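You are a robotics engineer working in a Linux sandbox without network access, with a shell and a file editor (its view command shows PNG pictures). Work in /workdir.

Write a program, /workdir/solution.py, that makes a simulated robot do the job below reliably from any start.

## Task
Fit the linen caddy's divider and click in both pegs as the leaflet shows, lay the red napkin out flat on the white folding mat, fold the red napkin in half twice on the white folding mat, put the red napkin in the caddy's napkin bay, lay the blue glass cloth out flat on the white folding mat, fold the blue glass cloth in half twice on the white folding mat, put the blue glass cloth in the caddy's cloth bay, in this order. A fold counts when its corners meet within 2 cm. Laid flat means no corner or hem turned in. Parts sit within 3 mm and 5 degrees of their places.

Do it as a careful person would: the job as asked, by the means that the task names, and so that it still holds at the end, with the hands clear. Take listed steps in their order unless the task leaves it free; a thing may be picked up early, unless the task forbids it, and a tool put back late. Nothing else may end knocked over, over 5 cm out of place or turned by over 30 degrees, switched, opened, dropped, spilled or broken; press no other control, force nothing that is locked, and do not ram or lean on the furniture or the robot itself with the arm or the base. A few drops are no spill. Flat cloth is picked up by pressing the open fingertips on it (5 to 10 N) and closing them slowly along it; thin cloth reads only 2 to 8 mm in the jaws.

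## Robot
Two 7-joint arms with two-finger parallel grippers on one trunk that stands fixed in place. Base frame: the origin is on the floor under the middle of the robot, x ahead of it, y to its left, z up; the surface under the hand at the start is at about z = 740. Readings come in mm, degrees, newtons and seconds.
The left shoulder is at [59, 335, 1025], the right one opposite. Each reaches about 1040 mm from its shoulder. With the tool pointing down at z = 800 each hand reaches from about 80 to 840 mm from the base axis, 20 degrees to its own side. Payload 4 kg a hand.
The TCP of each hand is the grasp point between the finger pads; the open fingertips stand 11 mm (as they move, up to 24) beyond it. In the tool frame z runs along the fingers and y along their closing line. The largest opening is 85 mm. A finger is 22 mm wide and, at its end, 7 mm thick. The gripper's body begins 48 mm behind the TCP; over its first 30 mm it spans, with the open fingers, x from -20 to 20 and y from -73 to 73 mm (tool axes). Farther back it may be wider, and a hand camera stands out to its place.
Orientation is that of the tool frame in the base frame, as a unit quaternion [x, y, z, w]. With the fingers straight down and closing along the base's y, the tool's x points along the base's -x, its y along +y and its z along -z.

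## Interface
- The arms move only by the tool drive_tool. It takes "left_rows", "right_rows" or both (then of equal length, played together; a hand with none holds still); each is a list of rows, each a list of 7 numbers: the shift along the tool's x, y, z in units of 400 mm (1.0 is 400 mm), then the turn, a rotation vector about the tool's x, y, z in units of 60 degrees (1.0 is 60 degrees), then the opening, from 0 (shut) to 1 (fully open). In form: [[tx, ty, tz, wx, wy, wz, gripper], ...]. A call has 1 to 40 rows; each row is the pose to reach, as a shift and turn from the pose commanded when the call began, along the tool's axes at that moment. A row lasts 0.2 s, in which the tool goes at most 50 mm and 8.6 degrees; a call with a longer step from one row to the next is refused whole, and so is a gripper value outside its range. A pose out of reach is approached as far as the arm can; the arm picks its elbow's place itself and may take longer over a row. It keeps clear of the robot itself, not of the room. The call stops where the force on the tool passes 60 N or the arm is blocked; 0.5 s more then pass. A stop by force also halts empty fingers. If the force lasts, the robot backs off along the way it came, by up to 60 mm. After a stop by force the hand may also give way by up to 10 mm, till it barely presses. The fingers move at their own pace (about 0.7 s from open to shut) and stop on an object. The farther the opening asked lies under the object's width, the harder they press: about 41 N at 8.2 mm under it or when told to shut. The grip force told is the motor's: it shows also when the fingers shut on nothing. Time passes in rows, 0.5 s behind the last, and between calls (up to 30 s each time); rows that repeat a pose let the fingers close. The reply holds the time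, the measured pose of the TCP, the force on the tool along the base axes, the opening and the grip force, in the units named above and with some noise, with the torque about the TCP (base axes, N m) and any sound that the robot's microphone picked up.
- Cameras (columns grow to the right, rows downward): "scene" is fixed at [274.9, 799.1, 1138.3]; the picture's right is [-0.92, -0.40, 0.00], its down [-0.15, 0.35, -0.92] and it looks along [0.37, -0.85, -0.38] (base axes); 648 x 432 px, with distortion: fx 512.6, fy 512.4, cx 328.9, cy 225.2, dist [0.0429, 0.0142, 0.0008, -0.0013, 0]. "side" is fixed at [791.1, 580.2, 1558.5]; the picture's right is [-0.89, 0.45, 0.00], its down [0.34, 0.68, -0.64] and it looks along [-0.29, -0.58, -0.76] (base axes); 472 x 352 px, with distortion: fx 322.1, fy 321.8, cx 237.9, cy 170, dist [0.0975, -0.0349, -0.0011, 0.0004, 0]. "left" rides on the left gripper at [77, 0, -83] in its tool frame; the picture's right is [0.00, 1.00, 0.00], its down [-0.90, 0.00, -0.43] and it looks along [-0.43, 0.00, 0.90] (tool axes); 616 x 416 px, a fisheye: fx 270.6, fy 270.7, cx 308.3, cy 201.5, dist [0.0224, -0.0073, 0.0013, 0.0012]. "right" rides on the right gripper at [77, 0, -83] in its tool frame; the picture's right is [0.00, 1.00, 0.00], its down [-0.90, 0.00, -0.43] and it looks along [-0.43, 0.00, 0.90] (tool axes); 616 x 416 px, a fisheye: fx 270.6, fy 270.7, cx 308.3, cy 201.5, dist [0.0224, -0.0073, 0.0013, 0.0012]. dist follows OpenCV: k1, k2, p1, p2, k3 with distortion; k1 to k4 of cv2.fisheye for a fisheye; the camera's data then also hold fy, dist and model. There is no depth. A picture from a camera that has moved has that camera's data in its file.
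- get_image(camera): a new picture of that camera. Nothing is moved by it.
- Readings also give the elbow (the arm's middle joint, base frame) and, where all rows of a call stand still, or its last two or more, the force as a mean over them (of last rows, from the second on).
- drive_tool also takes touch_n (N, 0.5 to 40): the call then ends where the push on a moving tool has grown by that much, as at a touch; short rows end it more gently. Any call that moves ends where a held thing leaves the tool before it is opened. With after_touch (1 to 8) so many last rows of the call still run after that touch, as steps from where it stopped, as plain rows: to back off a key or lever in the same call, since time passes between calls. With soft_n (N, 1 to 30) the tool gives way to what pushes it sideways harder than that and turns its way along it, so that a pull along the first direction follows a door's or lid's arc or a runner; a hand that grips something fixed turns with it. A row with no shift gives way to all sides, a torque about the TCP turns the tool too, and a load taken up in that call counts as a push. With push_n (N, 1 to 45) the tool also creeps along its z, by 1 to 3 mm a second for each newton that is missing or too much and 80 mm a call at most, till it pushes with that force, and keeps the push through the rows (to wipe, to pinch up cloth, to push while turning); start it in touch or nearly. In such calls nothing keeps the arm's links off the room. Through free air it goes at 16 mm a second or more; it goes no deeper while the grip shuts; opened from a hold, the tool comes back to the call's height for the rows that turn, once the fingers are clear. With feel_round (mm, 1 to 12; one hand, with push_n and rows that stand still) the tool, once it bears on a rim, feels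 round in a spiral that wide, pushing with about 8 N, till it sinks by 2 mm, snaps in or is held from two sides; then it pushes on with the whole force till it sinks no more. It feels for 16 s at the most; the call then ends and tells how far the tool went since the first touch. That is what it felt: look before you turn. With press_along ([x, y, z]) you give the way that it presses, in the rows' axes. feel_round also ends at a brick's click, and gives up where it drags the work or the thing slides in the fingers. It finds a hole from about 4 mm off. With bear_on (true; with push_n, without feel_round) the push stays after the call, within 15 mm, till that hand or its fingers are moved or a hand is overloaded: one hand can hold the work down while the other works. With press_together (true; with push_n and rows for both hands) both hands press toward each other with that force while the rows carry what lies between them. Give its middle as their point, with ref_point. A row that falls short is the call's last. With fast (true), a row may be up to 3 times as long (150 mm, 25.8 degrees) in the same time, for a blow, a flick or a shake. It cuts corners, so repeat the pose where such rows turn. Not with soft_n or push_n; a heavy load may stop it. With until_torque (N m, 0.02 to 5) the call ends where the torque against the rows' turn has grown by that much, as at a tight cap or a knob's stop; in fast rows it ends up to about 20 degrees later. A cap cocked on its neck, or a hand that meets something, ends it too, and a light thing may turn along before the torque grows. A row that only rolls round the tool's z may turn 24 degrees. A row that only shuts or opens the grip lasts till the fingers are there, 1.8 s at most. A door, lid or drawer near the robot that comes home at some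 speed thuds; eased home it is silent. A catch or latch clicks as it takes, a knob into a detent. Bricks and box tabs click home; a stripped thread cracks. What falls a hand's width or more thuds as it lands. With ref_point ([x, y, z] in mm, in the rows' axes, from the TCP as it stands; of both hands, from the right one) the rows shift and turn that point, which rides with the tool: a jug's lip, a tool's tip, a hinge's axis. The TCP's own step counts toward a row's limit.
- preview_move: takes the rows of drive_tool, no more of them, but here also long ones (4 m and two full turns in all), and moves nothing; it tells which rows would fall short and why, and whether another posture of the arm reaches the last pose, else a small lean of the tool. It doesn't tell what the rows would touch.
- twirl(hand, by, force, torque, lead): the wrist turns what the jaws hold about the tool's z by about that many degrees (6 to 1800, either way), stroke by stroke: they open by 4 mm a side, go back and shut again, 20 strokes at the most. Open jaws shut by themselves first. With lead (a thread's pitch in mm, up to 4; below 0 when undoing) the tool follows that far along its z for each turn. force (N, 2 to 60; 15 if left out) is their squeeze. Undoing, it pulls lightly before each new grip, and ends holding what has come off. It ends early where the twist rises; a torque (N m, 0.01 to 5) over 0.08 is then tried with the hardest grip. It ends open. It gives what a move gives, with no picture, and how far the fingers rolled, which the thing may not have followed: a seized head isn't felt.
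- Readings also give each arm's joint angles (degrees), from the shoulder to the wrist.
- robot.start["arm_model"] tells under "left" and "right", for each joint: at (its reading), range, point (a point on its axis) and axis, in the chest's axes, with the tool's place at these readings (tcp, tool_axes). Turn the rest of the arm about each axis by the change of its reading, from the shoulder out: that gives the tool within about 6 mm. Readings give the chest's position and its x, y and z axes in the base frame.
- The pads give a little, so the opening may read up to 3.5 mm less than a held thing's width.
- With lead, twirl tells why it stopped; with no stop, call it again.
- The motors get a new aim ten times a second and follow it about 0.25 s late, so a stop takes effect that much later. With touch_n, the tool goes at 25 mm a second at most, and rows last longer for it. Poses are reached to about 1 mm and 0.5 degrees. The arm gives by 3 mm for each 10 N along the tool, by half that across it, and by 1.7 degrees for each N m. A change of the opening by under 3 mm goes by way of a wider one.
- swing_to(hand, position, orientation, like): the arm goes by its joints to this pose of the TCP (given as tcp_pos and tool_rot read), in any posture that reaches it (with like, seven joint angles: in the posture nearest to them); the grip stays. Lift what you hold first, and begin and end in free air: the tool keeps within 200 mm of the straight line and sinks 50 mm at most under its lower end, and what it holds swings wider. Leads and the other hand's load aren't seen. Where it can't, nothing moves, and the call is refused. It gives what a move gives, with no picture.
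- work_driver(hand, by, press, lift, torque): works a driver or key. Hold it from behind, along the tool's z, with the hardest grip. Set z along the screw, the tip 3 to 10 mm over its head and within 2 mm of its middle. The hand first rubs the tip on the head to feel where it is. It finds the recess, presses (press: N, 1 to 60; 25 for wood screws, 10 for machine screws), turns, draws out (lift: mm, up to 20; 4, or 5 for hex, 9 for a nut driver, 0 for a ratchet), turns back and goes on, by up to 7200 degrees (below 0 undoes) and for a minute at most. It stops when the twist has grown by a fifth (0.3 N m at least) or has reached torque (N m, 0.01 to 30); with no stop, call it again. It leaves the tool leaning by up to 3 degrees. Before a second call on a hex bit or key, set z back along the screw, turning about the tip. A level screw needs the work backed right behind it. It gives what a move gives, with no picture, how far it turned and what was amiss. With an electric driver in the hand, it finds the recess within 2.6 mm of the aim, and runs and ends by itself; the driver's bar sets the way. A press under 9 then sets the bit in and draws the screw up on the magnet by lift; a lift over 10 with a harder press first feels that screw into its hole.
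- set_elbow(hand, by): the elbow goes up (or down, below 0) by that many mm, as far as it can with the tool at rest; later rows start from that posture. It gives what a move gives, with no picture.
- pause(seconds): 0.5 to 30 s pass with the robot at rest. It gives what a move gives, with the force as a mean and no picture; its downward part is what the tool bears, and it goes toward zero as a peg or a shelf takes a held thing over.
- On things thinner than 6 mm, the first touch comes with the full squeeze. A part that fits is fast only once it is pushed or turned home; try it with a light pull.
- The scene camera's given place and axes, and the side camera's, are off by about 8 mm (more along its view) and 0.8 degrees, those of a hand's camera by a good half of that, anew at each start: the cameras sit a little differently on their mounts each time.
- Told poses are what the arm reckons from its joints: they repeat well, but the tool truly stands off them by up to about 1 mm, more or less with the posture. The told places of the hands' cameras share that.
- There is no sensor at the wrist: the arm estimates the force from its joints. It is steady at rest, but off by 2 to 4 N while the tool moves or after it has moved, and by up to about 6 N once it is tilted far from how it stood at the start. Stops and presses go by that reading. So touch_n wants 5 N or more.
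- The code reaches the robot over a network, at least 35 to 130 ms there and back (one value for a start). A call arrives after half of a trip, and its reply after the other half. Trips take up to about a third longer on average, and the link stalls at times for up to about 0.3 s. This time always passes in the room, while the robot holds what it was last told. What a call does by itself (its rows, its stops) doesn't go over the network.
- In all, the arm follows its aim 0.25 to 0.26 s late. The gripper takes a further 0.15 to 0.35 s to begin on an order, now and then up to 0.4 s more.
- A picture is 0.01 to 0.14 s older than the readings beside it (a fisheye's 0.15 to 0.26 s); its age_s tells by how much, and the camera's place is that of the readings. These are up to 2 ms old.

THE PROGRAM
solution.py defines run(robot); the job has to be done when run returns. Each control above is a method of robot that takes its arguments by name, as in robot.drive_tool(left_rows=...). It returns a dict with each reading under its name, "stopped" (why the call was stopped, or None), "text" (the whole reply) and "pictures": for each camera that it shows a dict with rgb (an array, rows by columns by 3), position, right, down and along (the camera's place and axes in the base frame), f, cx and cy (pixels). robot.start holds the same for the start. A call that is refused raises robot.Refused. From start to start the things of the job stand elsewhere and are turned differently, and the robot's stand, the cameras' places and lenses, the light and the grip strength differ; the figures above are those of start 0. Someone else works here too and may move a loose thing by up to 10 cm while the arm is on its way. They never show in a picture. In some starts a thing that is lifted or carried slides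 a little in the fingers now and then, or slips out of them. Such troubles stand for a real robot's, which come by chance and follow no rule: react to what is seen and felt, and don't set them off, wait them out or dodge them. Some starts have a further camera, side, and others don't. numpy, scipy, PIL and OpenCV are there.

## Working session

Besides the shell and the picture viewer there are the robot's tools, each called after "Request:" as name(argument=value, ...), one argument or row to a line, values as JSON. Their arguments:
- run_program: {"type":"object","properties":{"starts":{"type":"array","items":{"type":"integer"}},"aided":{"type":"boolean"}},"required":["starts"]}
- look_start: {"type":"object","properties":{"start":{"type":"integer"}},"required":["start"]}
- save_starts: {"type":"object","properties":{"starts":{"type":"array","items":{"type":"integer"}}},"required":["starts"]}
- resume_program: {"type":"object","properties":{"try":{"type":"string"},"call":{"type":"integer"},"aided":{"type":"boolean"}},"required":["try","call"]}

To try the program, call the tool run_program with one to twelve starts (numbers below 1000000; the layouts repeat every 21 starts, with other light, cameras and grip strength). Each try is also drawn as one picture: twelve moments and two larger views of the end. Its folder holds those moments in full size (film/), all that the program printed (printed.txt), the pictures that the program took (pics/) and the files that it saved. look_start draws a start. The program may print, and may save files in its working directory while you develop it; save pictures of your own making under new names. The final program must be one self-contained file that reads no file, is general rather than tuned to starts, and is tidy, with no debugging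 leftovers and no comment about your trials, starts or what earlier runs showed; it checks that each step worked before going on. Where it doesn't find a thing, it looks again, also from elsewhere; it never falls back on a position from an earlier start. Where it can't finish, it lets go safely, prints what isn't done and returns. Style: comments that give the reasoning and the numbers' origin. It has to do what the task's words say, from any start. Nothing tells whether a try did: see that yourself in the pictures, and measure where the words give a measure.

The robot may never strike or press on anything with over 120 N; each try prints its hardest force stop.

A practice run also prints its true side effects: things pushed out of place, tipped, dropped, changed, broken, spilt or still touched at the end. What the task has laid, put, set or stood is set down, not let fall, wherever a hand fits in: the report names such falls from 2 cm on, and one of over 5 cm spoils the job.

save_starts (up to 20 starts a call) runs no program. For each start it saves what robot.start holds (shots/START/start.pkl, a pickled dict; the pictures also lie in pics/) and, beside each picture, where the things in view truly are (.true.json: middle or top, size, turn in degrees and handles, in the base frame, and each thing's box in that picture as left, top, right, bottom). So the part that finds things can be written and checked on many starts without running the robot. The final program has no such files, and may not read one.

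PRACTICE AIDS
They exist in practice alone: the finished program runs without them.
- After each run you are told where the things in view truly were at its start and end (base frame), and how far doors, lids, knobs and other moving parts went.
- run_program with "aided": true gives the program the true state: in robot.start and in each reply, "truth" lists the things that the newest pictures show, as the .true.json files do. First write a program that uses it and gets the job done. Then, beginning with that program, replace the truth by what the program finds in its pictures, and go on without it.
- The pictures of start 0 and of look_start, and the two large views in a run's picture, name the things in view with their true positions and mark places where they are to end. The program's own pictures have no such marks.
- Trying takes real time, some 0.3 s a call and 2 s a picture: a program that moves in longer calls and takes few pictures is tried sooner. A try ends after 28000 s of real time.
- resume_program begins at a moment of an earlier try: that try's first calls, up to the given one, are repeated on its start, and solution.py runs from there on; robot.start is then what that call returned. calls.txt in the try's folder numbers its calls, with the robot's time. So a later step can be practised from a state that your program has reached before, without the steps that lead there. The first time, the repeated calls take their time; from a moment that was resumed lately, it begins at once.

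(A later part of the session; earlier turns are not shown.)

Request:
run_program(
  starts=[1766,1788,1812,1835,1861,1887,1910,1914,1940,1966,1994,2001],
  aided=true,
)

```text
start 1766: the program ran to its end; ended at 314 s after 139 calls; force stops 0; side effects: table napkin is still touched; picture: runs/069_start1766/film.png
truly, at the start (base frame, mm): caddy divider middle [738.0, -37.0, 779.0], turned -89.0 degrees; red marker peg middle [790.0, 111.0, 754.0], turned -141.0 degrees; blue marker peg middle [710.0, 89.0, 754.0], turned 102.0 degrees; red napkin middle [448.0, -328.0, 759.0], its own corners [[470.0, -340.0, 741.0], [373.0, -248.0, 741.0], [367.0, -292.0, 741.0], [442.0, -376.0, 741.0]], 25% lying open; white folding mat top [498.0, -35.0, 742.0], turned 90.0 degrees; caddy's napkin bay top [439.0, 253.0, 744.0], turned 90.0 degrees; blue glass cloth middle [591.0, -462.0, 762.0], its own corners [[521.0, -461.0, 743.0], [561.0, -524.0, 741.0], [643.0, -514.0, 741.0], [577.0, -440.0, 741.0]], 23% lying open; caddy's cloth bay top [635.0, 253.0, 744.0], turned 90.0 degrees; linen caddy middle [537.0, 266.0, 760.0], turned 0.0 degrees; parts holder middle [721.0, -37.0, 754.0], turned -89.0 degrees
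truly, at the end (base frame, mm): caddy divider middle [738.0, -37.0, 779.0], turned -89.0 degrees; red marker peg middle [790.0, 111.0, 754.0], turned -141.0 degrees; blue marker peg middle [710.0, 89.0, 754.0], turned 102.0 degrees; red napkin middle [431.0, -45.0, 744.0], its own corners [[360.0, -194.0, 747.0], [370.0, 94.0, 742.0], [362.0, 103.0, 756.0], [364.0, -189.0, 755.0]], 51% lying open; white folding mat top [498.0, -35.0, 742.0], turned 90.0 degrees; caddy's napkin bay top [439.0, 253.0, 744.0], turned 90.0 degrees; blue glass cloth middle [591.0, -462.0, 762.0], its own corners [[521.0, -461.0, 743.0], [561.0, -524.0, 741.0], [643.0, -514.0, 741.0], [577.0, -440.0, 741.0]], 23% lying open; caddy's cloth bay top [635.0, 253.0, 744.0], turned 90.0 degrees; linen caddy middle [537.0, 266.0, 760.0], turned 0.0 degrees; parts holder middle [721.0, -37.0, 754.0], turned -89.0 degrees
truly, parts that move: brown mailer right inner wall turns from 90 (shut) to 0 (open) degrees: 0 at the start, 0 to 0 on the way, 0 at the end; brown mailer right wall top turns from 90 (shut) to 0 (open) degrees: 0 at the start, 0 to 0 on the way, 0 at the end; brown mailer right outer wall turns from 90 (shut) to 0 (open) degrees: -0 at the start, -0 to -0 on the way, -0 at the end; brown mailer right back ear turns from 90 (shut) to 0 (open) degrees: 0 at the start, 0 to 0 on the way, 0 at the end; brown mailer right front ear turns from 90 (shut) to 0 (open) degrees: -0 at the start, -0 to -0 on the way, -0 at the end

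start 1788: the program ran to its end; ended at 507 s after 204 calls; force stops 0; side effects: none; picture: runs/069_start1788/film.png
truly, at the start (base frame, mm): caddy divider middle [685.0, -76.0, 779.0], turned -94.0 degrees; red marker peg middle [747.0, -62.0, 754.0], turned 161.0 degrees; blue marker peg middle [669.0, 115.0, 754.0], turned 66.0 degrees; red napkin middle [398.0, -328.0, 759.0], its own corners [[420.0, -340.0, 741.0], [323.0, -248.0, 741.0], [317.0, -292.0, 741.0], [392.0, -376.0, 741.0]], 25% lying open; white folding mat top [448.0, -35.0, 742.0], turned 90.0 degrees; caddy's napkin bay top [389.0, 253.0, 744.0], turned 90.0 degrees; blue glass cloth middle [541.0, -462.0, 762.0], its own corners [[471.0, -461.0, 743.0], [511.0, -524.0, 741.0], [593.0, -514.0, 741.0], [527.0, -440.0, 741.0]], 23% lying open; caddy's cloth bay top [585.0, 253.0, 744.0], turned 90.0 degrees; linen caddy middle [487.0, 266.0, 760.0], turned 0.0 degrees; parts holder middle [668.0, -74.0, 754.0], turned -94.0 degrees
truly, at the end (base frame, mm): caddy divider middle [685.0, -76.0, 779.0], turned -94.0 degrees; red marker peg middle [747.0, -62.0, 754.0], turned 161.0 degrees; blue marker peg middle [669.0, 115.0, 754.0], turned 66.0 degrees; red napkin middle [398.0, -328.0, 759.0], its own corners [[420.0, -340.0, 741.0], [321.0, -249.0, 741.0], [317.0, -292.0, 741.0], [392.0, -376.0, 741.0]], 26% lying open; white folding mat top [448.0, -35.0, 742.0], turned 90.0 degrees; caddy's napkin bay top [389.0, 253.0, 744.0], turned 90.0 degrees; blue glass cloth middle [457.0, -132.0, 746.0], its own corners [[295.0, -198.0, 745.0], [305.0, -182.0, 744.0], [615.0, -174.0, 743.0], [580.0, -199.0, 767.0]], 53% lying open; caddy's cloth bay top [585.0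, 253.0, 744.0], turned 90.0 degrees; parts holder middle [668.0, -74.0, 754.0], turned -94.0 degrees; leaflet middle [884.0, -2.0, 873.0], turned -89.0 degrees
truly, parts that move: brown mailer right inner wall turns from 90 (shut) to 0 (open) degrees: 0 at the start, 0 to 0 on the way, 0 at the end; brown mailer right wall top turns from 90 (shut) to 0 (open) degrees: 0 at the start, 0 to 0 on the way, 0 at the end; brown mailer right outer wall turns from 90 (shut) to 0 (open) degrees: -0 at the start, -0 to -0 on the way, -0 at the end; brown mailer right back ear turns from 90 (shut) to 0 (open) degrees: 0 at the start, 0 to 0 on the way, 0 at the end; brown mailer right lid wing turns from 90 (shut) to 0 (open) degrees: 0 at the start, 0 to 0 on the way, 0 at the end; brown mailer right front ear turns from 90 (shut) to 0 (open) degrees: -0 at the start, -0 to -0 on the way, -0 at the end

start 1812: the program ran to its end; ended at 401 s after 173 calls; force stops 0; side effects: table napkin is still touched; picture: runs/069_start1812/film.png
truly, at the start (base frame, mm): caddy divider middle [720.0, -19.0, 779.0], turned -89.0 degrees; red marker peg middle [789.0, 12.0, 754.0], turned 161.0 degrees; blue marker peg middle [796.0, -65.0, 754.0], turned -132.0 degrees; red napkin middle [448.0, -328.0, 759.0], its own corners [[470.0, -340.0, 741.0], [373.0, -248.0, 741.0], [367.0, -292.0, 741.0], [442.0, -376.0, 741.0]], 25% lying open; white folding mat top [498.0, -35.0, 742.0], turned 90.0 degrees; caddy's napkin bay top [439.0, 253.0, 744.0], turned 90.0 degrees; blue glass cloth middle [591.0, -462.0, 762.0], its own corners [[521.0, -461.0, 743.0], [561.0, -524.0, 741.0], [643.0, -514.0, 741.0], [577.0, -440.0, 741.0]], 23% lying open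; caddy's cloth bay top [635.0, 253.0, 744.0], turned 90.0 degrees; descaler carton middle [439.0, 540.0, 749.0], turned -4.0 degrees; brown mailer right inner wall middle [462.0, 652.0, 741.0], turned to 0.0 degrees (shut 90.0, open 0.0); test strip case middle [564.0, 545.0, 748.0], turned 5.0 degrees; brown mailer right wall top middle [462.0, 689.0, 741.0], turned to 0.0 degrees (shut 90.0, open 0.0); brown mailer right outer wall middle [462.0, 727.0, 741.0], turned to -0.0 degrees (shut 90.0, open 0.0); brown mailer right front ear middle [375.0, 741.0, 741.0], turned to -0.0 degrees (shut 90.0, open 0.0); brown mailer right back ear middle [549.0, 741.0, 741.0], turned to 0.0 degrees (shut 90.0, open 0.0); brown mailer right lid wing middle [637.0, 748.0, 741.0], turned to 0.0 degrees (shut 90.0, open 0.0)
truly, at the end (base frame, mm): caddy divider middle [718.0, -25.0, 779.0], turned -89.0 degrees; red marker peg middle [789.0, 12.0, 754.0], turned 161.0 degrees; blue marker peg middle [796.0, -65.0, 754.0], turned -132.0 degrees; red napkin middle [410.0, -22.0, 745.0], its own corners [[338.0, -158.0, 755.0], [344.0, 116.0, 744.0], [337.0, 126.0, 745.0], [347.0, -161.0, 750.0]], 51% lying open; white folding mat top [498.0, -35.0, 742.0], turned 90.0 degrees; caddy's napkin bay top [439.0, 253.0, 744.0], turned 90.0 degrees; blue glass cloth middle [591.0, -462.0, 762.0], its own corners [[521.0, -461.0, 743.0], [561.0, -524.0, 741.0], [643.0, -514.0, 741.0], [577.0, -440.0, 741.0]], 23% lying open; caddy's cloth bay top [635.0, 253.0, 744.0], turned 90.0 degrees; linen caddy middle [537.0, 266.0, 760.0], turned 0.0 degrees; parts holder middle [701.0, -25.0, 754.0], turned -89.0 degrees; descaler carton middle [439.0, 540.0, 749.0], turned -4.0 degrees
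truly, parts that move: brown mailer right inner wall turns from 90 (shut) to 0 (open) degrees: 0 at the start, 0 to 0 on the way, 0 at the end; brown mailer right wall top turns from 90 (shut) to 0 (open) degrees: 0 at the start, 0 to 0 on the way, 0 at the end; brown mailer right outer wall turns from 90 (shut) to 0 (open) degrees: -0 at the start, -0 to -0 on the way, -0 at the end; brown mailer right front ear turns from 90 (shut) to 0 (open) degrees: -0 at the start, -0 to -0 on the way, -0 at the end; brown mailer right back ear turns from 90 (shut) to 0 (open) degrees: 0 at the start, 0 to 0 on the way, 0 at the end; brown mailer right lid wing turns from 90 (shut) to 0 (open) degrees: 0 at the start, 0 to 0 on the way, 0 at the end

start 1835: the program ran to its end; ended at 359 s after 152 calls; force stops 0; side effects: none; picture: runs/069_start1835/film.png
truly, at the start (base frame, mm): caddy divider middle [718.0, -96.0, 779.0], turned -89.0 degrees; red marker peg middle [721.0, -231.0, 754.0], turned 170.0 degrees; blue marker peg middle [798.0, -93.0, 754.0], turned -102.0 degrees; red napkin middle [448.0, -378.0, 759.0], its own corners [[470.0, -390.0, 741.0], [373.0, -298.0, 741.0], [367.0, -342.0, 741.0], [442.0, -426.0, 741.0]], 25% lying open; white folding mat top [498.0, -85.0, 742.0], turned 90.0 degrees; caddy's napkin bay top [439.0, 203.0, 744.0], turned 90.0 degrees; blue glass cloth middle [591.0, -512.0, 762.0], its own corners [[521.0, -511.0, 743.0], [561.0, -574.0, 741.0], [643.0, -564.0, 741.0], [577.0, -490.0, 741.0]], 23% lying open; caddy's cloth bay top [635.0, 203.0, 744.0], turned 90.0 degrees; linen caddy middle [537.0, 216.0, 760.0], turned 0.0 degrees
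truly, at the end (base frame, mm): caddy divider middle [718.0, -96.0, 779.0], turned -89.0 degrees; red marker peg middle [721.0, -231.0, 754.0], turned 170.0 degrees; blue marker peg middle [798.0, -93.0, 754.0], turned -102.0 degrees; red napkin middle [448.0, -378.0, 759.0], its own corners [[470.0, -390.0, 741.0], [373.0, -298.0, 741.0], [367.0, -342.0, 741.0], [442.0, -426.0, 741.0]], 26% lying open; white folding mat top [498.0, -85.0, 742.0], turned 90.0 degrees; caddy's napkin bay top [439.0, 203.0, 744.0], turned 90.0 degrees; blue glass cloth middle [516.0, -106.0, 743.0], its own corners [[383.0, -274.0, 741.0], [642.0, -244.0, 743.0], [644.0, 54.0, 743.0], [368.0, 30.0, 743.0]], 100% lying open; caddy's cloth bay top [635.0, 203.0, 744.0], turned 90.0 degrees; descaler carton middle [439.0, 490.0, 749.0], turned -4.0 degrees; brown mailer right inner wall middle [462.0, 602.0, 741.0], turned to 0.0 degrees (shut 90.0, open 0.0); test strip case middle [564.0, 495.0, 748.0], turned 5.0 degrees; brown mailer right wall top middle [462.0, 639.0, 741.0], turned to 0.0 degrees (shut 90.0, open 0.0); brown mailer right outer wall middle [462.0, 677.0, 741.0], turned to -0.0 degrees (shut 90.0, open 0.0); brown mailer right back ear middle [549.0, 691.0, 741.0], turned to 0.0 degrees (shut 90.0, open 0.0); brown mailer right front ear middle [375.0, 691.0, 741.0], turned to -0.0 degrees (shut 90.0, open 0.0); brown mailer right lid wing middle [637.0, 698.0, 741.0], turned to 0.0 degrees (shut 90.0, open 0.0)
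truly, parts that move: brown mailer right inner wall turns from 90 (shut) to 0 (open) degrees: 0 at the start, 0 to 0 on the way, 0 at the end; brown mailer right wall top turns from 90 (shut) to 0 (open) degrees: 0 at the start, 0 to 0 on the way, 0 at the end; brown mailer right outer wall turns from 90 (shut) to 0 (open) degrees: -0 at the start, -0 to -0 on the way, -0 at the end; brown mailer right back ear turns from 90 (shut) to 0 (open) degrees: 0 at the start, 0 to 0 on the way, 0 at the end; brown mailer right front ear turns from 90 (shut) to 0 (open) degrees: -0 at the start, -0 to -0 on the way, -0 at the end; brown mailer right lid wing turns from 90 (shut) to 0 (open) degrees: 0 at the start, 0 to 0 on the way, 0 at the end

start 1861: the program ran to its end; ended at 390 s after 159 calls; force stops 0; side effects: table napkin is still touched; picture: runs/069_start1861/film.png
truly, at the start (base frame, mm): caddy divider middle [687.0, -114.0, 779.0], turned -94.0 degrees; red marker peg middle [701.0, -278.0, 754.0], turned -161.0 degrees; blue marker peg middle [741.0, -220.0, 754.0], turned 173.0 degrees; red napkin middle [398.0, -428.0, 759.0], its own corners [[420.0, -440.0, 741.0], [323.0, -348.0, 741.0], [317.0, -392.0, 741.0], [392.0, -476.0, 741.0]], 25% lying open; white folding mat top [448.0, -135.0, 742.0], turned 90.0 degrees; caddy's napkin bay top [389.0, 153.0, 744.0], turned 90.0 degrees; blue glass cloth middle [541.0, -562.0, 762.0], its own corners [[471.0, -561.0, 743.0], [511.0, -624.0, 741.0], [593.0, -614.0, 741.0], [527.0, -540.0, 741.0]], 23% lying open; caddy's cloth bay top [585.0, 153.0, 744.0], turned 90.0 degrees; linen caddy middle [487.0, 166.0, 760.0], turned 0.0 degrees; parts holder middle [670.0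, -112.0, 754.0], turned -94.0 degrees
truly, at the end (base frame, mm): caddy divider middle [687.0, -114.0, 779.0], turned -94.0 degrees; red marker peg middle [701.0, -278.0, 754.0], turned -161.0 degrees; blue marker peg middle [741.0, -220.0, 754.0], turned 173.0 degrees; red napkin middle [359.0, -127.0, 745.0], its own corners [[294.0, -276.0, 743.0], [287.0, -279.0, 743.0], [280.0, 8.0, 754.0], [301.0, 20.0, 743.0]], 52% lying open; white folding mat top [448.0, -135.0, 742.0], turned 90.0 degrees; caddy's napkin bay top [389.0, 153.0, 744.0], turned 90.0 degrees; blue glass cloth middle [541.0, -562.0, 762.0], its own corners [[471.0, -561.0, 743.0], [511.0, -624.0, 741.0], [593.0, -614.0, 741.0], [527.0, -540.0, 741.0]], 23% lying open; caddy's cloth bay top [585.0, 153.0, 744.0], turned 90.0 degrees; linen caddy middle [487.0, 166.0, 760.0], turned 0.0 degrees; parts holder middle [670.0, -112.0, 754.0], turned -94.0 degrees
truly, parts that move: brown mailer right inner wall turns from 90 (shut) to 0 (open) degrees: 0 at the start, 0 to 0 on the way, 0 at the end; brown mailer right wall top turns from 90 (shut) to 0 (open) degrees: 0 at the start, 0 to 0 on the way, 0 at the end; brown mailer right outer wall turns from 90 (shut) to 0 (open) degrees: -0 at the start, -0 to -0 on the way, -0 at the end; brown mailer right back ear turns from 90 (shut) to 0 (open) degrees: 0 at the start, 0 to 0 on the way, 0 at the end; brown mailer right lid wing turns from 90 (shut) to 0 (open) degrees: 0 at the start, 0 to 0 on the way, 0 at the end; brown mailer right front ear turns from 90 (shut) to 0 (open) degrees: -0 at the start, -0 to -0 on the way, -0 at the end

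start 1887: the program ran to its end; ended at 501 s after 215 calls; force stops 0; side effects: none; picture: runs/069_start1887/film.png
truly, at the start (base frame, mm): caddy divider middle [725.0, -35.0, 779.0], turned -90.0 degrees; red marker peg middle [755.0, -163.0, 754.0], turned 36.0 degrees; blue marker peg middle [746.0, 119.0, 754.0], turned -7.0 degrees; red napkin middle [448.0, -328.0, 759.0], its own corners [[470.0, -340.0, 741.0], [373.0, -248.0, 741.0], [367.0, -292.0, 741.0], [442.0, -376.0, 741.0]], 25% lying open; white folding mat top [498.0, -35.0, 742.0], turned 90.0 degrees; caddy's napkin bay top [439.0, 253.0, 744.0], turned 90.0 degrees; blue glass cloth middle [591.0, -462.0, 762.0], its own corners [[521.0, -461.0, 743.0], [561.0, -524.0, 741.0], [643.0, -514.0, 741.0], [577.0, -440.0, 741.0]], 23% lying open; caddy's cloth bay top [635.0, 253.0, 744.0], turned 90.0 degrees; linen caddy middle [537.0, 266.0, 760.0], turned 0.0 degrees; parts holder middle [708.0, -35.0, 754.0], turned -90.0 degrees
truly, at the end (base frame, mm): caddy divider middle [719.0, -37.0, 779.0], turned -92.0 degrees; red marker peg middle [755.0, -163.0, 754.0], turned 36.0 degrees; blue marker peg middle [746.0, 119.0, 754.0], turned -7.0 degrees; red napkin middle [448.0, -328.0, 759.0], its own corners [[470.0, -340.0, 741.0], [372.0, -248.0, 741.0], [367.0, -292.0, 741.0], [442.0, -376.0, 741.0]], 25% lying open; white folding mat top [498.0, -35.0, 742.0], turned 90.0 degrees; caddy's napkin bay top [439.0, 253.0, 744.0], turned 90.0 degrees; blue glass cloth middle [404.0, -134.0, 748.0], its own corners [[340.0, -194.0, 756.0], [315.0, -193.0, 745.0], [359.0, -215.0, 747.0], [350.0, -193.0, 743.0]], 29% lying open; caddy's cloth bay top [635.0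, 253.0, 744.0], turned 90.0 degrees; descaler carton middle [439.0, 540.0, 749.0], turned -4.0 degrees; test strip case middle [564.0, 545.0, 748.0], turned 5.0 degrees; brown mailer right inner wall middle [462.0, 652.0, 741.0], turned to 0.0 degrees (shut 90.0, open 0.0); brown mailer right wall top middle [462.0, 689.0, 741.0], turned to 0.0 degrees (shut 90.0, open 0.0); brown mailer right outer wall middle [462.0, 727.0, 741.0], turned to -0.0 degrees (shut 90.0, open 0.0); brown mailer right back ear middle [549.0, 741.0, 741.0], turned to 0.0 degrees (shut 90.0, open 0.0); brown mailer right front ear middle [375.0, 741.0, 741.0], turned to -0.0 degrees (shut 90.0, open 0.0); linen caddy middle [537.0, 266.0, 760.0], turned 0.0 degrees
truly, parts that move: brown mailer right inner wall turns from 90 (shut) to 0 (open) degrees: 0 at the start, 0 to 0 on the way, 0 at the end; brown mailer right wall top turns from 90 (shut) to 0 (open) degrees: 0 at the start, 0 to 0 on the way, 0 at the end; brown mailer right outer wall turns from 90 (shut) to 0 (open) degrees: -0 at the start, -0 to -0 on the way, -0 at the end; brown mailer right back ear turns from 90 (shut) to 0 (open) degrees: 0 at the start, 0 to 0 on the way, 0 at the end; brown mailer right front ear turns from 90 (shut) to 0 (open) degrees: -0 at the start, -0 to -0 on the way, -0 at the end

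start 1910: the program ran to its end; ended at 449 s after 200 calls; force stops 0; side effects: table napkin is still touched; picture: runs/069_start1910/film.png
truly, at the start (base frame, mm): caddy divider middle [718.0, -83.0, 779.0], turned -90.0 degrees; red marker peg middle [772.0, -58.0, 754.0], turned -129.0 degrees; blue marker peg middle [729.0, -262.0, 754.0], turned -54.0 degrees; red napkin middle [448.0, -428.0, 759.0], its own corners [[470.0, -440.0, 741.0], [373.0, -348.0, 741.0], [367.0, -392.0, 741.0], [442.0, -476.0, 741.0]], 25% lying open; white folding mat top [498.0, -135.0, 742.0], turned 90.0 degrees; caddy's napkin bay top [439.0, 153.0, 744.0], turned 90.0 degrees; blue glass cloth middle [591.0, -562.0, 762.0], its own corners [[521.0, -561.0, 743.0], [561.0, -624.0, 741.0], [643.0, -614.0, 741.0], [577.0, -540.0, 741.0]], 23% lying open; caddy's cloth bay top [635.0, 153.0, 744.0], turned 90.0 degrees; brown mailer right inner wall middle [462.0, 552.0, 741.0], turned to 0.0 degrees (shut 90.0, open 0.0); descaler carton middle [439.0, 440.0, 749.0], turned -4.0 degrees; test strip case middle [564.0, 445.0, 748.0], turned 5.0 degrees; brown mailer right wall top middle [462.0, 589.0, 741.0], turned to 0.0 degrees (shut 90.0, open 0.0); brown mailer right outer wall middle [462.0, 627.0, 741.0], turned to -0.0 degrees (shut 90.0, open 0.0); brown mailer right back ear middle [549.0, 641.0, 741.0], turned to 0.0 degrees (shut 90.0, open 0.0); brown mailer right front ear middle [375.0, 641.0, 741.0], turned to -0.0 degrees (shut 90.0, open 0.0); brown mailer right lid wing middle [637.0, 648.0, 741.0], turned to 0.0 degrees (shut 90.0, open 0.0)
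truly, at the end (base frame, mm): caddy divider middle [726.0, -87.0, 779.0], turned -93.0 degrees; red marker peg middle [772.0, -58.0, 754.0], turned -129.0 degrees; blue marker peg middle [729.0, -262.0, 754.0], turned -54.0 degrees; red napkin middle [594.0, -152.0, 745.0], its own corners [[673.0, -5.0, 745.0], [654.0, -1.0, 743.0], [654.0, -289.0, 743.0], [633.0, -263.0, 748.0]], 50% lying open; white folding mat top [498.0, -135.0, 742.0], turned 90.0 degrees; caddy's napkin bay top [439.0, 153.0, 744.0], turned 90.0 degrees; blue glass cloth middle [591.0, -562.0, 762.0], its own corners [[521.0, -561.0, 743.0], [561.0, -624.0, 741.0], [643.0, -614.0, 741.0], [577.0, -540.0, 741.0]], 23% lying open; caddy's cloth bay top [635.0, 153.0, 744.0], turned 90.0 degrees; parts holder middle [709.0, -86.0, 754.0], turned -93.0 degrees; linen caddy middle [537.0, 166.0, 760.0], turned 0.0 degrees; leaflet middle [958.0, -98.0, 873.0], turned -88.0 degrees
truly, parts that move: brown mailer right inner wall turns from 90 (shut) to 0 (open) degrees: 0 at the start, 0 to 0 on the way, 0 at the end; brown mailer right wall top turns from 90 (shut) to 0 (open) degrees: 0 at the start, 0 to 0 on the way, 0 at the end; brown mailer right outer wall turns from 90 (shut) to 0 (open) degrees: -0 at the start, -0 to -0 on the way, -0 at the end; brown mailer right back ear turns from 90 (shut) to 0 (open) degrees: 0 at the start, 0 to 0 on the way, 0 at the end; brown mailer right front ear turns from 90 (shut) to 0 (open) degrees: -0 at the start, -0 to -0 on the way, -0 at the end; brown mailer right lid wing turns from 90 (shut) to 0 (open) degrees: 0 at the start, 0 to 0 on the way, 0 at the end

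start 1914: the program ran to its end; ended at 377 s after 159 calls; force stops 0; side effects: glass cloth is still touched; picture: runs/069_start1914/film.png
truly, at the start (base frame, mm): caddy divider middle [685.0, -76.0, 779.0], turned -94.0 degrees; red marker peg middle [747.0, -62.0, 754.0], turned 161.0 degrees; blue marker peg middle [669.0, 115.0, 754.0], turned 66.0 degrees; red napkin middle [398.0, -328.0, 759.0], its own corners [[420.0, -340.0, 741.0], [323.0, -248.0, 741.0], [317.0, -292.0, 741.0], [392.0, -376.0, 741.0]], 25% lying open; white folding mat top [448.0, -35.0, 742.0], turned 90.0 degrees; caddy's napkin bay top [389.0, 253.0, 744.0], turned 90.0 degrees; blue glass cloth middle [541.0, -462.0, 762.0], its own corners [[471.0, -461.0, 743.0], [511.0, -524.0, 741.0], [593.0, -514.0, 741.0], [527.0, -440.0, 741.0]], 23% lying open; caddy's cloth bay top [585.0, 253.0, 744.0], turned 90.0 degrees; linen caddy middle [487.0, 266.0, 760.0], turned 0.0 degrees; parts holder middle [668.0, -74.0, 754.0], turned -94.0 degrees
truly, at the end (base frame, mm): caddy divider middle [685.0, -76.0, 779.0], turned -94.0 degrees; red marker peg middle [747.0, -62.0, 754.0], turned 161.0 degrees; blue marker peg middle [669.0, 115.0, 754.0], turned 66.0 degrees; red napkin middle [398.0, -328.0, 759.0], its own corners [[420.0, -340.0, 741.0], [322.0, -249.0, 741.0], [317.0, -292.0, 741.0], [392.0, -376.0, 741.0]], 26% lying open; white folding mat top [448.0, -35.0, 742.0], turned 90.0 degrees; caddy's napkin bay top [389.0, 253.0, 744.0], turned 90.0 degrees; blue glass cloth middle [364.0, -56.0, 745.0], its own corners [[296.0, 83.0, 743.0], [293.0, -193.0, 743.0], [281.0, -187.0, 749.0], [290.0, 82.0, 743.0]], 52% lying open; caddy's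 cloth bay top [585.0, 253.0, 744.0], turned 90.0 degrees; linen caddy middle [487.0, 266.0, 760.0], turned 0.0 degrees; parts holder middle [668.0, -74.0, 754.0], turned -94.0 degrees
truly, parts that move: brown mailer right inner wall turns from 90 (shut) to 0 (open) degrees: 0 at the start, 0 to 0 on the way, 0 at the end; brown mailer right wall top turns from 90 (shut) to 0 (open) degrees: 0 at the start, 0 to 0 on the way, 0 at the end; brown mailer right outer wall turns from 90 (shut) to 0 (open) degrees: -0 at the start, -0 to -0 on the way, -0 at the end; brown mailer right back ear turns from 90 (shut) to 0 (open) degrees: 0 at the start, 0 to 0 on the way, 0 at the end; brown mailer right lid wing turns from 90 (shut) to 0 (open) degrees: 0 at the start, 0 to 0 on the way, 0 at the end; brown mailer right front ear turns from 90 (shut) to 0 (open) degrees: -0 at the start, -0 to -0 on the way, -0 at the end

start 1940: the program ran to its end; ended at 299 s after 123 calls; force stops 0; side effects: table napkin is still touched; picture: runs/069_start1940/film.png
truly, at the start (base frame, mm): caddy divider middle [718.0, -96.0, 779.0], turned -89.0 degrees; red marker peg middle [721.0, -231.0, 754.0], turned 170.0 degrees; blue marker peg middle [798.0, -93.0, 754.0], turned -102.0 degrees; red napkin middle [448.0, -378.0, 759.0], its own corners [[470.0, -390.0, 741.0], [373.0, -298.0, 741.0], [367.0, -342.0, 741.0], [442.0, -426.0, 741.0]], 25% lying open; white folding mat top [498.0, -85.0, 742.0], turned 90.0 degrees; caddy's napkin bay top [439.0, 203.0, 744.0], turned 90.0 degrees; blue glass cloth middle [591.0, -512.0, 762.0], its own corners [[521.0, -511.0, 743.0], [561.0, -574.0, 741.0], [643.0, -564.0, 741.0], [577.0, -490.0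, 741.0]], 23% lying open; caddy's cloth bay top [635.0, 203.0, 744.0], turned 90.0 degrees; linen caddy middle [537.0, 216.0, 760.0], turned 0.0 degrees; parts holder middle [701.0, -97.0, 754.0], turned -89.0 degrees
truly, at the end (base frame, mm): caddy divider middle [721.0, -97.0, 779.0], turned -91.0 degrees; red marker peg middle [721.0, -231.0, 754.0], turned 170.0 degrees; blue marker peg middle [798.0, -93.0, 754.0], turned -102.0 degrees; red napkin middle [424.0, -92.0, 745.0], its own corners [[357.0, 57.0, 745.0], [353.0, 57.0, 745.0], [358.0, -230.0, 754.0], [351.0, -224.0, 743.0]], 50% lying open; white folding mat top [498.0, -85.0, 742.0], turned 90.0 degrees; caddy's napkin bay top [439.0, 203.0, 744.0], turned 90.0 degrees; blue glass cloth middle [591.0, -512.0, 762.0], its own corners [[521.0, -511.0, 743.0], [561.0, -574.0, 741.0], [643.0, -564.0, 741.0], [577.0, -490.0, 741.0]], 23% lying open; caddy's cloth bay top [635.0, 203.0, 744.0], turned 90.0 degrees; linen caddy middle [537.0, 216.0, 760.0], turned 0.0 degrees; parts holder middle [705.0, -97.0, 754.0], turned -91.0 degrees
truly, parts that move: brown mailer right inner wall turns from 90 (shut) to 0 (open) degrees: 0 at the start, 0 to 0 on the way, 0 at the end; brown mailer right wall top turns from 90 (shut) to 0 (open) degrees: 0 at the start, 0 to 0 on the way, 0 at the end; brown mailer right outer wall turns from 90 (shut) to 0 (open) degrees: -0 at the start, -0 to -0 on the way, -0 at the end; brown mailer right back ear turns from 90 (shut) to 0 (open) degrees: 0 at the start, 0 to 0 on the way, 0 at the end; brown mailer right front ear turns from 90 (shut) to 0 (open) degrees: -0 at the start, -0 to -0 on the way, -0 at the end; brown mailer right lid wing turns from 90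 (shut) to 0 (open) degrees: 0 at the start, 0 to 0 on the way, 0 at the end

start 1966: the program ran to its end; ended at 352 s after 144 calls; force stops 0; side effects: none; picture: runs/069_start1966/film.png
truly, at the start (base frame, mm): caddy divider middle [687.0, -114.0, 779.0], turned -94.0 degrees; red marker peg middle [701.0, -278.0, 754.0], turned -161.0 degrees; blue marker peg middle [741.0, -220.0, 754.0], turned 173.0 degrees; red napkin middle [398.0, -428.0, 759.0], its own corners [[420.0, -440.0, 741.0], [323.0, -348.0, 741.0], [317.0, -392.0, 741.0], [392.0, -476.0, 741.0]], 25% lying open; white folding mat top [448.0, -135.0, 742.0], turned 90.0 degrees; caddy's napkin bay top [389.0, 153.0, 744.0], turned 90.0 degrees; blue glass cloth middle [541.0, -562.0, 762.0], its own corners [[471.0, -561.0, 743.0], [511.0, -624.0, 741.0], [593.0, -614.0, 741.0], [527.0, -540.0, 741.0]], 23% lying open; caddy's cloth bay top [585.0, 153.0, 744.0], turned 90.0 degrees; linen caddy middle [487.0, 166.0, 760.0], turned 0.0 degrees; parts holder middle [670.0, -112.0, 754.0], turned -94.0 degrees
truly, at the end (base frame, mm): caddy divider middle [687.0, -114.0, 779.0], turned -94.0 degrees; red marker peg middle [701.0, -278.0, 754.0], turned -161.0 degrees; blue marker peg middle [741.0, -220.0, 754.0], turned 173.0 degrees; red napkin middle [398.0, -428.0, 759.0], its own corners [[420.0, -440.0, 741.0], [321.0, -349.0, 741.0], [317.0, -392.0, 741.0], [392.0, -476.0, 741.0]], 26% lying open; white folding mat top [448.0, -135.0, 742.0], turned 90.0 degrees; caddy's napkin bay top [389.0, 153.0, 744.0], turned 90.0 degrees; blue glass cloth middle [477.0, -126.0, 745.0], its own corners [[330.0, -271.0, 745.0], [558.0, -283.0, 743.0],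 [572.0, 12.0, 748.0], [358.0, 25.0, 743.0]], 87% lying open; caddy's cloth bay top [585.0, 153.0, 744.0], turned 90.0 degrees; brown mailer right inner wall middle [412.0, 552.0, 741.0], turned to 0.0 degrees (shut 90.0, open 0.0); test strip case middle [514.0, 445.0, 748.0], turned 5.0 degrees; brown mailer right wall top middle [412.0, 589.0, 741.0], turned to 0.0 degrees (shut 90.0, open 0.0); descaler carton middle [389.0, 440.0, 749.0], turned -4.0 degrees; brown mailer right outer wall middle [412.0, 627.0, 741.0], turned to -0.0 degrees (shut 90.0, open 0.0); brown mailer right back ear middle [499.0, 641.0, 741.0], turned to 0.0 degrees (shut 90.0, open 0.0); brown mailer right lid wing middle [587.0, 648.0, 741.0], turned to 0.0 degrees (shut 90.0, open 0.0); brown mailer right front ear middle [325.0, 641.0, 741.0], turned to -0.0 degrees (shut 90.0, open 0.0)
truly, parts that move: brown mailer right inner wall turns from 90 (shut) to 0 (open) degrees: 0 at the start, 0 to 0 on the way, 0 at the end; brown mailer right wall top turns from 90 (shut) to 0 (open) degrees: 0 at the start, 0 to 0 on the way, 0 at the end; brown mailer right outer wall turns from 90 (shut) to 0 (open) degrees: -0 at the start, -0 to -0 on the way, -0 at the end; brown mailer right back ear turns from 90 (shut) to 0 (open) degrees: 0 at the start, 0 to 0 on the way, 0 at the end; brown mailer right lid wing turns from 90 (shut) to 0 (open) degrees: 0 at the start, 0 to 0 on the way, 0 at the end; brown mailer right front ear turns from 90 (shut) to 0 (open) degrees: -0 at the start, -0 to -0 on the way, -0 at the end

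start 1994: the program ran to its end; ended at 379 s after 160 calls; force stops 0; side effects: table napkin is still touched; picture: runs/069_start1994/film.png
truly, at the start (base frame, mm): caddy divider middle [718.0, -83.0, 779.0], turned -90.0 degrees; red marker peg middle [772.0, -58.0, 754.0], turned -129.0 degrees; blue marker peg middle [729.0, -262.0, 754.0], turned -54.0 degrees; red napkin middle [448.0, -428.0, 759.0], its own corners [[470.0, -440.0, 741.0], [372.0, -348.0, 741.0], [367.0, -392.0, 741.0], [442.0, -477.0, 741.0]], 25% lying open; white folding mat top [497.0, -135.0, 742.0], turned 90.0 degrees; caddy's napkin bay top [439.0, 153.0, 744.0], turned 90.0 degrees; blue glass cloth middle [591.0, -562.0, 762.0], its own corners [[521.0, -561.0, 743.0], [560.0, -624.0, 741.0], [642.0, -614.0, 741.0], [577.0, -540.0, 741.0]], 23% lying open; caddy's cloth bay top [635.0, 153.0, 744.0], turned 90.0 degrees; linen caddy middle [537.0, 165.0, 760.0], turned 0.0 degrees; parts holder middle [701.0, -83.0, 754.0], turned -90.0 degrees
truly, at the end (base frame, mm): caddy divider middle [718.0, -83.0, 779.0], turned -90.0 degrees; red marker peg middle [772.0, -58.0, 754.0], turned -129.0 degrees; blue marker peg middle [729.0, -262.0, 754.0], turned -54.0 degrees; red napkin middle [502.0, -222.0, 745.0], its own corners [[654.0, -290.0, 750.0], [652.0, -282.0, 743.0], [359.0, -294.0, 743.0], [384.0, -295.0, 759.0]], 50% lying open; white folding mat top [497.0, -135.0, 742.0], turned 90.0 degrees; caddy's napkin bay top [439.0, 153.0, 744.0], turned 90.0 degrees; blue glass cloth middle [591.0, -562.0, 762.0], its own corners [[521.0, -561.0, 743.0], [560.0, -624.0, 741.0], [642.0, -614.0, 741.0], [577.0, -540.0, 741.0]], 23% lying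 open; caddy's cloth bay top [635.0, 153.0, 744.0], turned 90.0 degrees; parts holder middle [702.0, -83.0, 754.0], turned -90.0 degrees; leaflet middle [957.0, -98.0, 873.0], turned -88.0 degrees
truly, parts that move: brown mailer right inner wall turns from 90 (shut) to 0 (open) degrees: 0 at the start, 0 to 0 on the way, 0 at the end; brown mailer right wall top turns from 90 (shut) to 0 (open) degrees: 0 at the start, 0 to 0 on the way, 0 at the end; brown mailer right outer wall turns from 90 (shut) to 0 (open) degrees: -0 at the start, -0 to -0 on the way, -0 at the end; brown mailer right back ear turns from 90 (shut) to 0 (open) degrees: 0 at the start, 0 to 0 on the way, 0 at the end; brown mailer right front ear turns from 90 (shut) to 0 (open) degrees: -0 at the start, -0 to -0 on the way, -0 at the end; brown mailer right lid wing turns from 90 (shut) to 0 (open) degrees: 0 at the start, 0 to 0 on the way, 0 at the end

start 2001: the program ran to its end; ended at 472 s after 204 calls; force stops 0; side effects: glass cloth is still touched; picture: runs/069_start2001/film.png
truly, at the start (base frame, mm): caddy divider middle [720.0, -19.0, 779.0], turned -89.0 degrees; red marker peg middle [789.0, 12.0, 754.0], turned 161.0 degrees; blue marker peg middle [796.0, -65.0, 754.0], turned -132.0 degrees; red napkin middle [448.0, -328.0, 759.0], its own corners [[470.0, -340.0, 741.0], [373.0, -248.0, 741.0], [367.0, -292.0, 741.0], [442.0, -376.0, 741.0]], 25% lying open; white folding mat top [498.0, -35.0, 742.0], turned 90.0 degrees; caddy's napkin bay top [439.0, 253.0, 744.0], turned 90.0 degrees; blue glass cloth middle [591.0, -462.0, 762.0], its own corners [[521.0, -461.0, 743.0], [561.0, -524.0, 741.0], [643.0, -514.0, 741.0], [577.0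, -440.0, 741.0]], 23% lying open; caddy's cloth bay top [635.0, 253.0, 744.0], turned 90.0 degrees; linen caddy middle [537.0, 266.0, 760.0], turned 0.0 degrees
truly, at the end (base frame, mm): caddy divider middle [720.0, -19.0, 779.0], turned -89.0 degrees; red marker peg middle [789.0, 12.0, 754.0], turned 161.0 degrees; blue marker peg middle [796.0, -65.0, 754.0], turned -132.0 degrees; red napkin middle [448.0, -328.0, 759.0], its own corners [[470.0, -340.0, 741.0], [372.0, -249.0, 741.0], [367.0, -292.0, 741.0], [442.0, -376.0, 741.0]], 26% lying open; white folding mat top [498.0, -35.0, 742.0], turned 90.0 degrees; caddy's napkin bay top [439.0, 253.0, 744.0], turned 90.0 degrees; blue glass cloth middle [436.0, -155.0, 748.0], its own corners [[379.0, -233.0, 750.0], [397.0, -235.0, 774.0], [350.0, -182.0, 746.0], [369.0, -189.0, 745.0]], 31% lying open; caddy's cloth bay top [635.0, 253.0, 744.0], turned 90.0 degrees; descaler carton middle [439.0, 540.0, 749.0], turned -4.0 degrees; test strip case middle [564.0, 545.0, 748.0], turned 5.0 degrees; brown mailer right inner wall middle [462.0, 652.0, 741.0], turned to 0.0 degrees (shut 90.0, open 0.0); brown mailer right wall top middle [462.0, 689.0, 741.0], turned to 0.0 degrees (shut 90.0, open 0.0); parts holder middle [703.0, -19.0, 754.0], turned -89.0 degrees; brown mailer right outer wall middle [462.0, 727.0, 741.0], turned to -0.0 degrees (shut 90.0, open 0.0); brown mailer right back ear middle [549.0, 741.0, 741.0], turned to 0.0 degrees (shut 90.0, open 0.0); brown mailer right front ear middle [375.0, 741.0, 741.0], turned to -0.0 degrees (shut 90.0, open 0.0)
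truly, parts that move: brown mailer right inner wall turns from 90 (shut) to 0 (open) degrees: 0 at the start, 0 to 0 on the way, 0 at the end; brown mailer right wall top turns from 90 (shut) to 0 (open) degrees: 0 at the start, 0 to 0 on the way, 0 at the end; brown mailer right outer wall turns from 90 (shut) to 0 (open) degrees: -0 at the start, -0 to -0 on the way, -0 at the end; brown mailer right back ear turns from 90 (shut) to 0 (open) degrees: 0 at the start, 0 to 0 on the way, 0 at the end; brown mailer right front ear turns from 90 (shut) to 0 (open) degrees: -0 at the start, -0 to -0 on the way, -0 at the end
```

```bash
cd /workdir; for s in 1766 1812 1861 1940; do echo "=== $s"; sed -n '/CHECKPOINT flat/,$p' runs/069_start$s/log.txt | grep -v -e '   q ' -e CHECKPOINT -e 'TRUTH' -e 'LOOK' -e elbow| cut -c1-190; done
```

```text
=== 1766
  FLAT t254 [[-137, -159, 6], [-129, 129, 1], [158, 137, 1], [158, -158, 1]] top 7 d [288, 287, 295, 295, 417, 405] open 0.99
  fold options [(3.0, 'rl')] -180
 MOVE fold [40, 40] [('c3', -1, 18, 'z1'), ('c2', 0, -25, 'z1')]
  pinched [('r', 'W40', 'lean0', 2.1), ('l', 'W40', 'lean0', 2.1)]  r:c3[-19, 1, 0] l:c2[-22, -6, 0]
  over pitch [-3, -3] lean [0, 0]  r:c3[-18, 0, 0] r:c0[-22, -22, -3] l:c1[-13, 12, -7] l:c2[-22, -6, -1]
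  room {'right': 24, 'left': 24}
  laid t277 [[-137, -159, 6], [-128, 128, 1], [-135, 138, 14], [-132, -154, 15]] top 15 d [287, 17, 292, 11, 297, 282] open 0.51
ONCE t=283 sides [292, 137, 300, 140] l(ahead 7 in -10 z 14/1) r(ahead -5 in 5 z 15/6) top 15
   share [0, 0]
   felt  | l 0.4 F6 | r 0.1 F5
   felt  | l 1.8 F7 [-1, 9] | r 1.6 F9 [8, 5]
   felt  | l 2.0 F6 [0, 11] | r 1.8 F5 [10, 9]
   felt  | l 2.0 F5 [6, 18] | r 1.7 F6 [17, 16]
   felt  | l 1.6 F7 [13, 25] | r 1.6 F5 [24, 22]
   felt  | l 1.3 F6 [22, 32] | r 1.5 F7 [32, 26]
   (unsettled) [np.float64(5.7), np.float64(4.0)]
   felt  | l 1.5 F6 [32, 40] | r 1.4 F5 [42, 38]
   felt  | l 1.9 F5 [44, 52] | r 1.4 F7 [54, 50]
SETBACK a layer lies far from its corner
=== 1812
  FLAT t327 [[142, -137, 1], [129, 148, 8], [-159, 160, 6], [-144, -121, 13]] top 14 d [285, 288, 281, 286, 422, 383] open 1.0
  fold options [(3.0, 'rl')] -180
 MOVE fold [40, 40] [('c0', -2, 21, 'z1'), ('c1', 7, -11, 'z8')]
  pinched [('r', 'W40', 'lean0', 2.0), ('l', 'W40', 'lean0', 2.3)]  r:c0[-25, 3, 5] l:c1[-9, 0, 12]
  over pitch [-3, -3] lean [0, 0]  r:c0[-13, 11, 7] r:c3[-9, -20, 3] l:c1[-9, 0, 12] l:c2[-22, 27, -2]
  room {'right': 24, 'left': 24}
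  laid t360 [[-149, -130, 13], [-150, 148, 2], [-159, 160, 3], [-152, -129, 15]] top 15 d [278, 15, 289, 3, 290, 277] open 0.51
ONCE t=366 sides [289, 138, 300, 145] l(ahead -9 in 12 z 2/3) r(ahead -3 in -1 z 13/15) top 15
   share [0, 0]
   (unsettled) [np.float64(5.6), np.float64(2.0)]
   felt  | l 1.4 F7 | r 0.2 F7
   (unsettled) [np.float64(7.1), np.float64(1.5)]
   felt  | l 1.2 F5 [-1, 9] | r 1.6 F6 [-1, 0]
   (unsettled) [np.float64(3.6), np.float64(1.5)]
   felt  | l 1.9 F6 [-2, 8] | r 1.3 F4 [-1, 0]
   felt  | l 1.8 F6 [6, 15] | r 1.9 F6 [6, 5]
   felt  | l 1.5 F6 [15, 22] | r 1.7 F6 [13, 12]
   felt  | l 1.5 F6 [23, 30] | r 1.4 F7 [26, 19]
   felt  | l 1.7 F7 [33, 40] | r 1.5 F6 [37, 30]
   felt  | l 1.6 F6 [45, 52] | r 1.6 F6 [52, 43]
SETBACK a layer lies far from its corner
=== 1861
  FLAT t302 [[-154, -142, 1], [141, -137, 12], [141, 153, 1], [-143, 152, 15]] top 15 d [295, 290, 284, 294, 417, 405] open 0.98
  fold options [(6.0, 'rl')] 180
 MOVE fold [40, 40] [('c1', 1, 17, 'z12'), ('c2', 2, -18, 'z1')]
  pinched [('r', 'W40', 'lean0', 2.3), ('l', 'W40', 'lean0', 2.0)]  r:c1[-7, 0, 21] l:c2[-8, -1, 8]
  over pitch [-3, -3] lean [-12, 0]  r:c1[-6, 0, 21] r:c0[-18, -23, -13] l:c2[-7, 0, 8] l:c3[-22, 24, -2]
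  room {'right': 24, 'left': 24}
  laid t336 [[-154, -142, 1], [-159, -128, 60], [-152, 149, 12], [-147, 154, 1]] top 60 d [60, 281, 13, 296, 291, 288] open 0.5
ONCE t=346 sides [140, 303, 136, 287] l(ahead 19 in 18 z 12/1) r(ahead 6 in -0 z 6/1) top 21
   share [0, 2]
   (unsettled) [np.float64(1.7), np.float64(5.3)]
   felt  | l 2.3 F1 | r 0.6 F6
   (unsettled) [np.float64(0.8), np.float64(3.5)]
   felt  | l 0.4 F2 [-9, -4] | r 2.1 F4 [6, 7]
   (unsettled) [np.float64(0.8), np.float64(6.6)]
   felt  | l 1.9 F6 [19, -5] | r 2.0 F8 [6, 10]
   (unsettled) [np.float64(1.8), np.float64(5.8)]
   felt  | l 2.0 F4 [24, 1] | r 1.8 F6 [13, 18]
   (unsettled) [np.float64(2.0), np.float64(3.9)]
   felt  | l 1.9 F6 [28, 8] | r 1.5 F6 [20, 26]
   (unsettled) [np.float64(2.1), np.float64(6.3)]
   felt  | l 2.2 F4 [37, 16] | r 1.7 F6 [28, 35]
   (unsettled) [np.float64(2.2), np.float64(6.6)]
   felt  | l 2.1 F3 [47, 26] | r 1.7 F5 [38, 45]
   (unsettled) [np.float64(1.8), np.float64(1.6)]
   felt  | l 1.8 F4 [59, 38] | r 1.7 F4 [50, 57]
SETBACK a layer lies far from its corner
=== 1940
  FLAT t232 [[-140, 140, 7], [156, 130, 13], [148, -155, 1], [-147, -140, 1]] top 13 d [296, 285, 295, 280, 412, 406] open 0.97
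  fold options [(3.0, 'rl')] 180
 MOVE fold [40, 40] [('c2', 0, 19, 'z1'), ('c1', -1, -13, 'z13')]
  pinched [('r', 'W40', 'lean0', 1.9), ('l', 'W40', 'lean0', 1.9)]  r:c2[20, -1, 1] l:c1[-8, 0, 24]
  over pitch [-3, -3] lean [0, 0]  r:c2[19, -1, 0] r:c3[18, 26, -7] l:c1[-8, 0, 24] l:c0[-20, 19, -3]
  room {'right': 24, 'left': 24}
  laid t262 [[-141, 141, 3], [-145, 138, 2], [-136, -144, 13], [-147, -140, 1]] top 15 d [5, 282, 16, 281, 285, 278] open 0.5
ONCE t=267 sides [289, 146, 300, 142] l(ahead 4 in 3 z 2/3) r(ahead -11 in -4 z 13/1) top 15
   share [0, 0]
   felt  | l 0.2 F8 | r 0.3 F5
   felt  | l 1.7 F6 [6, 4] | r 1.8 F6 [-5, 1]
   (unsettled) [np.float64(7.8), np.float64(1.5)]
   felt  | l 1.8 F8 [6, 10] | r 1.7 F6 [7, 8]
   felt  | l 1.6 F8 [13, 17] | r 1.8 F6 [12, 15]
   felt  | l 1.7 F6 [20, 24] | r 1.6 F6 [19, 22]
   felt  | l 1.7 F5 [28, 32] | r 1.4 F6 [23, 30]
   felt  | l 1.4 F5 [37, 42] | r 1.4 F6 [33, 40]
   felt  | l 1.8 F7 [50, 54] | r 1.5 F6 [45, 52]
SETBACK a layer lies far from its corner
```

```bash
cd /workdir; ls runs | tail -32; ls -t dev | head -20
```

```text
060_start1504
061_start1504
062_start1514
062_start1536
062_start1562
062_start1588
062_start1616
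062_start1635
062_start1641
062_start1667
062_start1693
062_start1721
062_start1728
062_start1756
063_start1504
064_start1504
065_start1504
066_start1504
067_start1504
068_start1504
069_start1766
069_start1788
069_start1812
069_start1835
069_start1861
069_start1887
069_start1910
069_start1914
069_start1940
069_start1966
069_start1994
069_start2001
lib.py
devhead.py
f6.py
e69.py
f5.py
e56.py
t15.py
e55.py
f4.py
e54.py
x2.sh
e53.py
f3.py
t14.py
e52.py
t13.py
e51.py
t12.py
tab.py
e50.py
```

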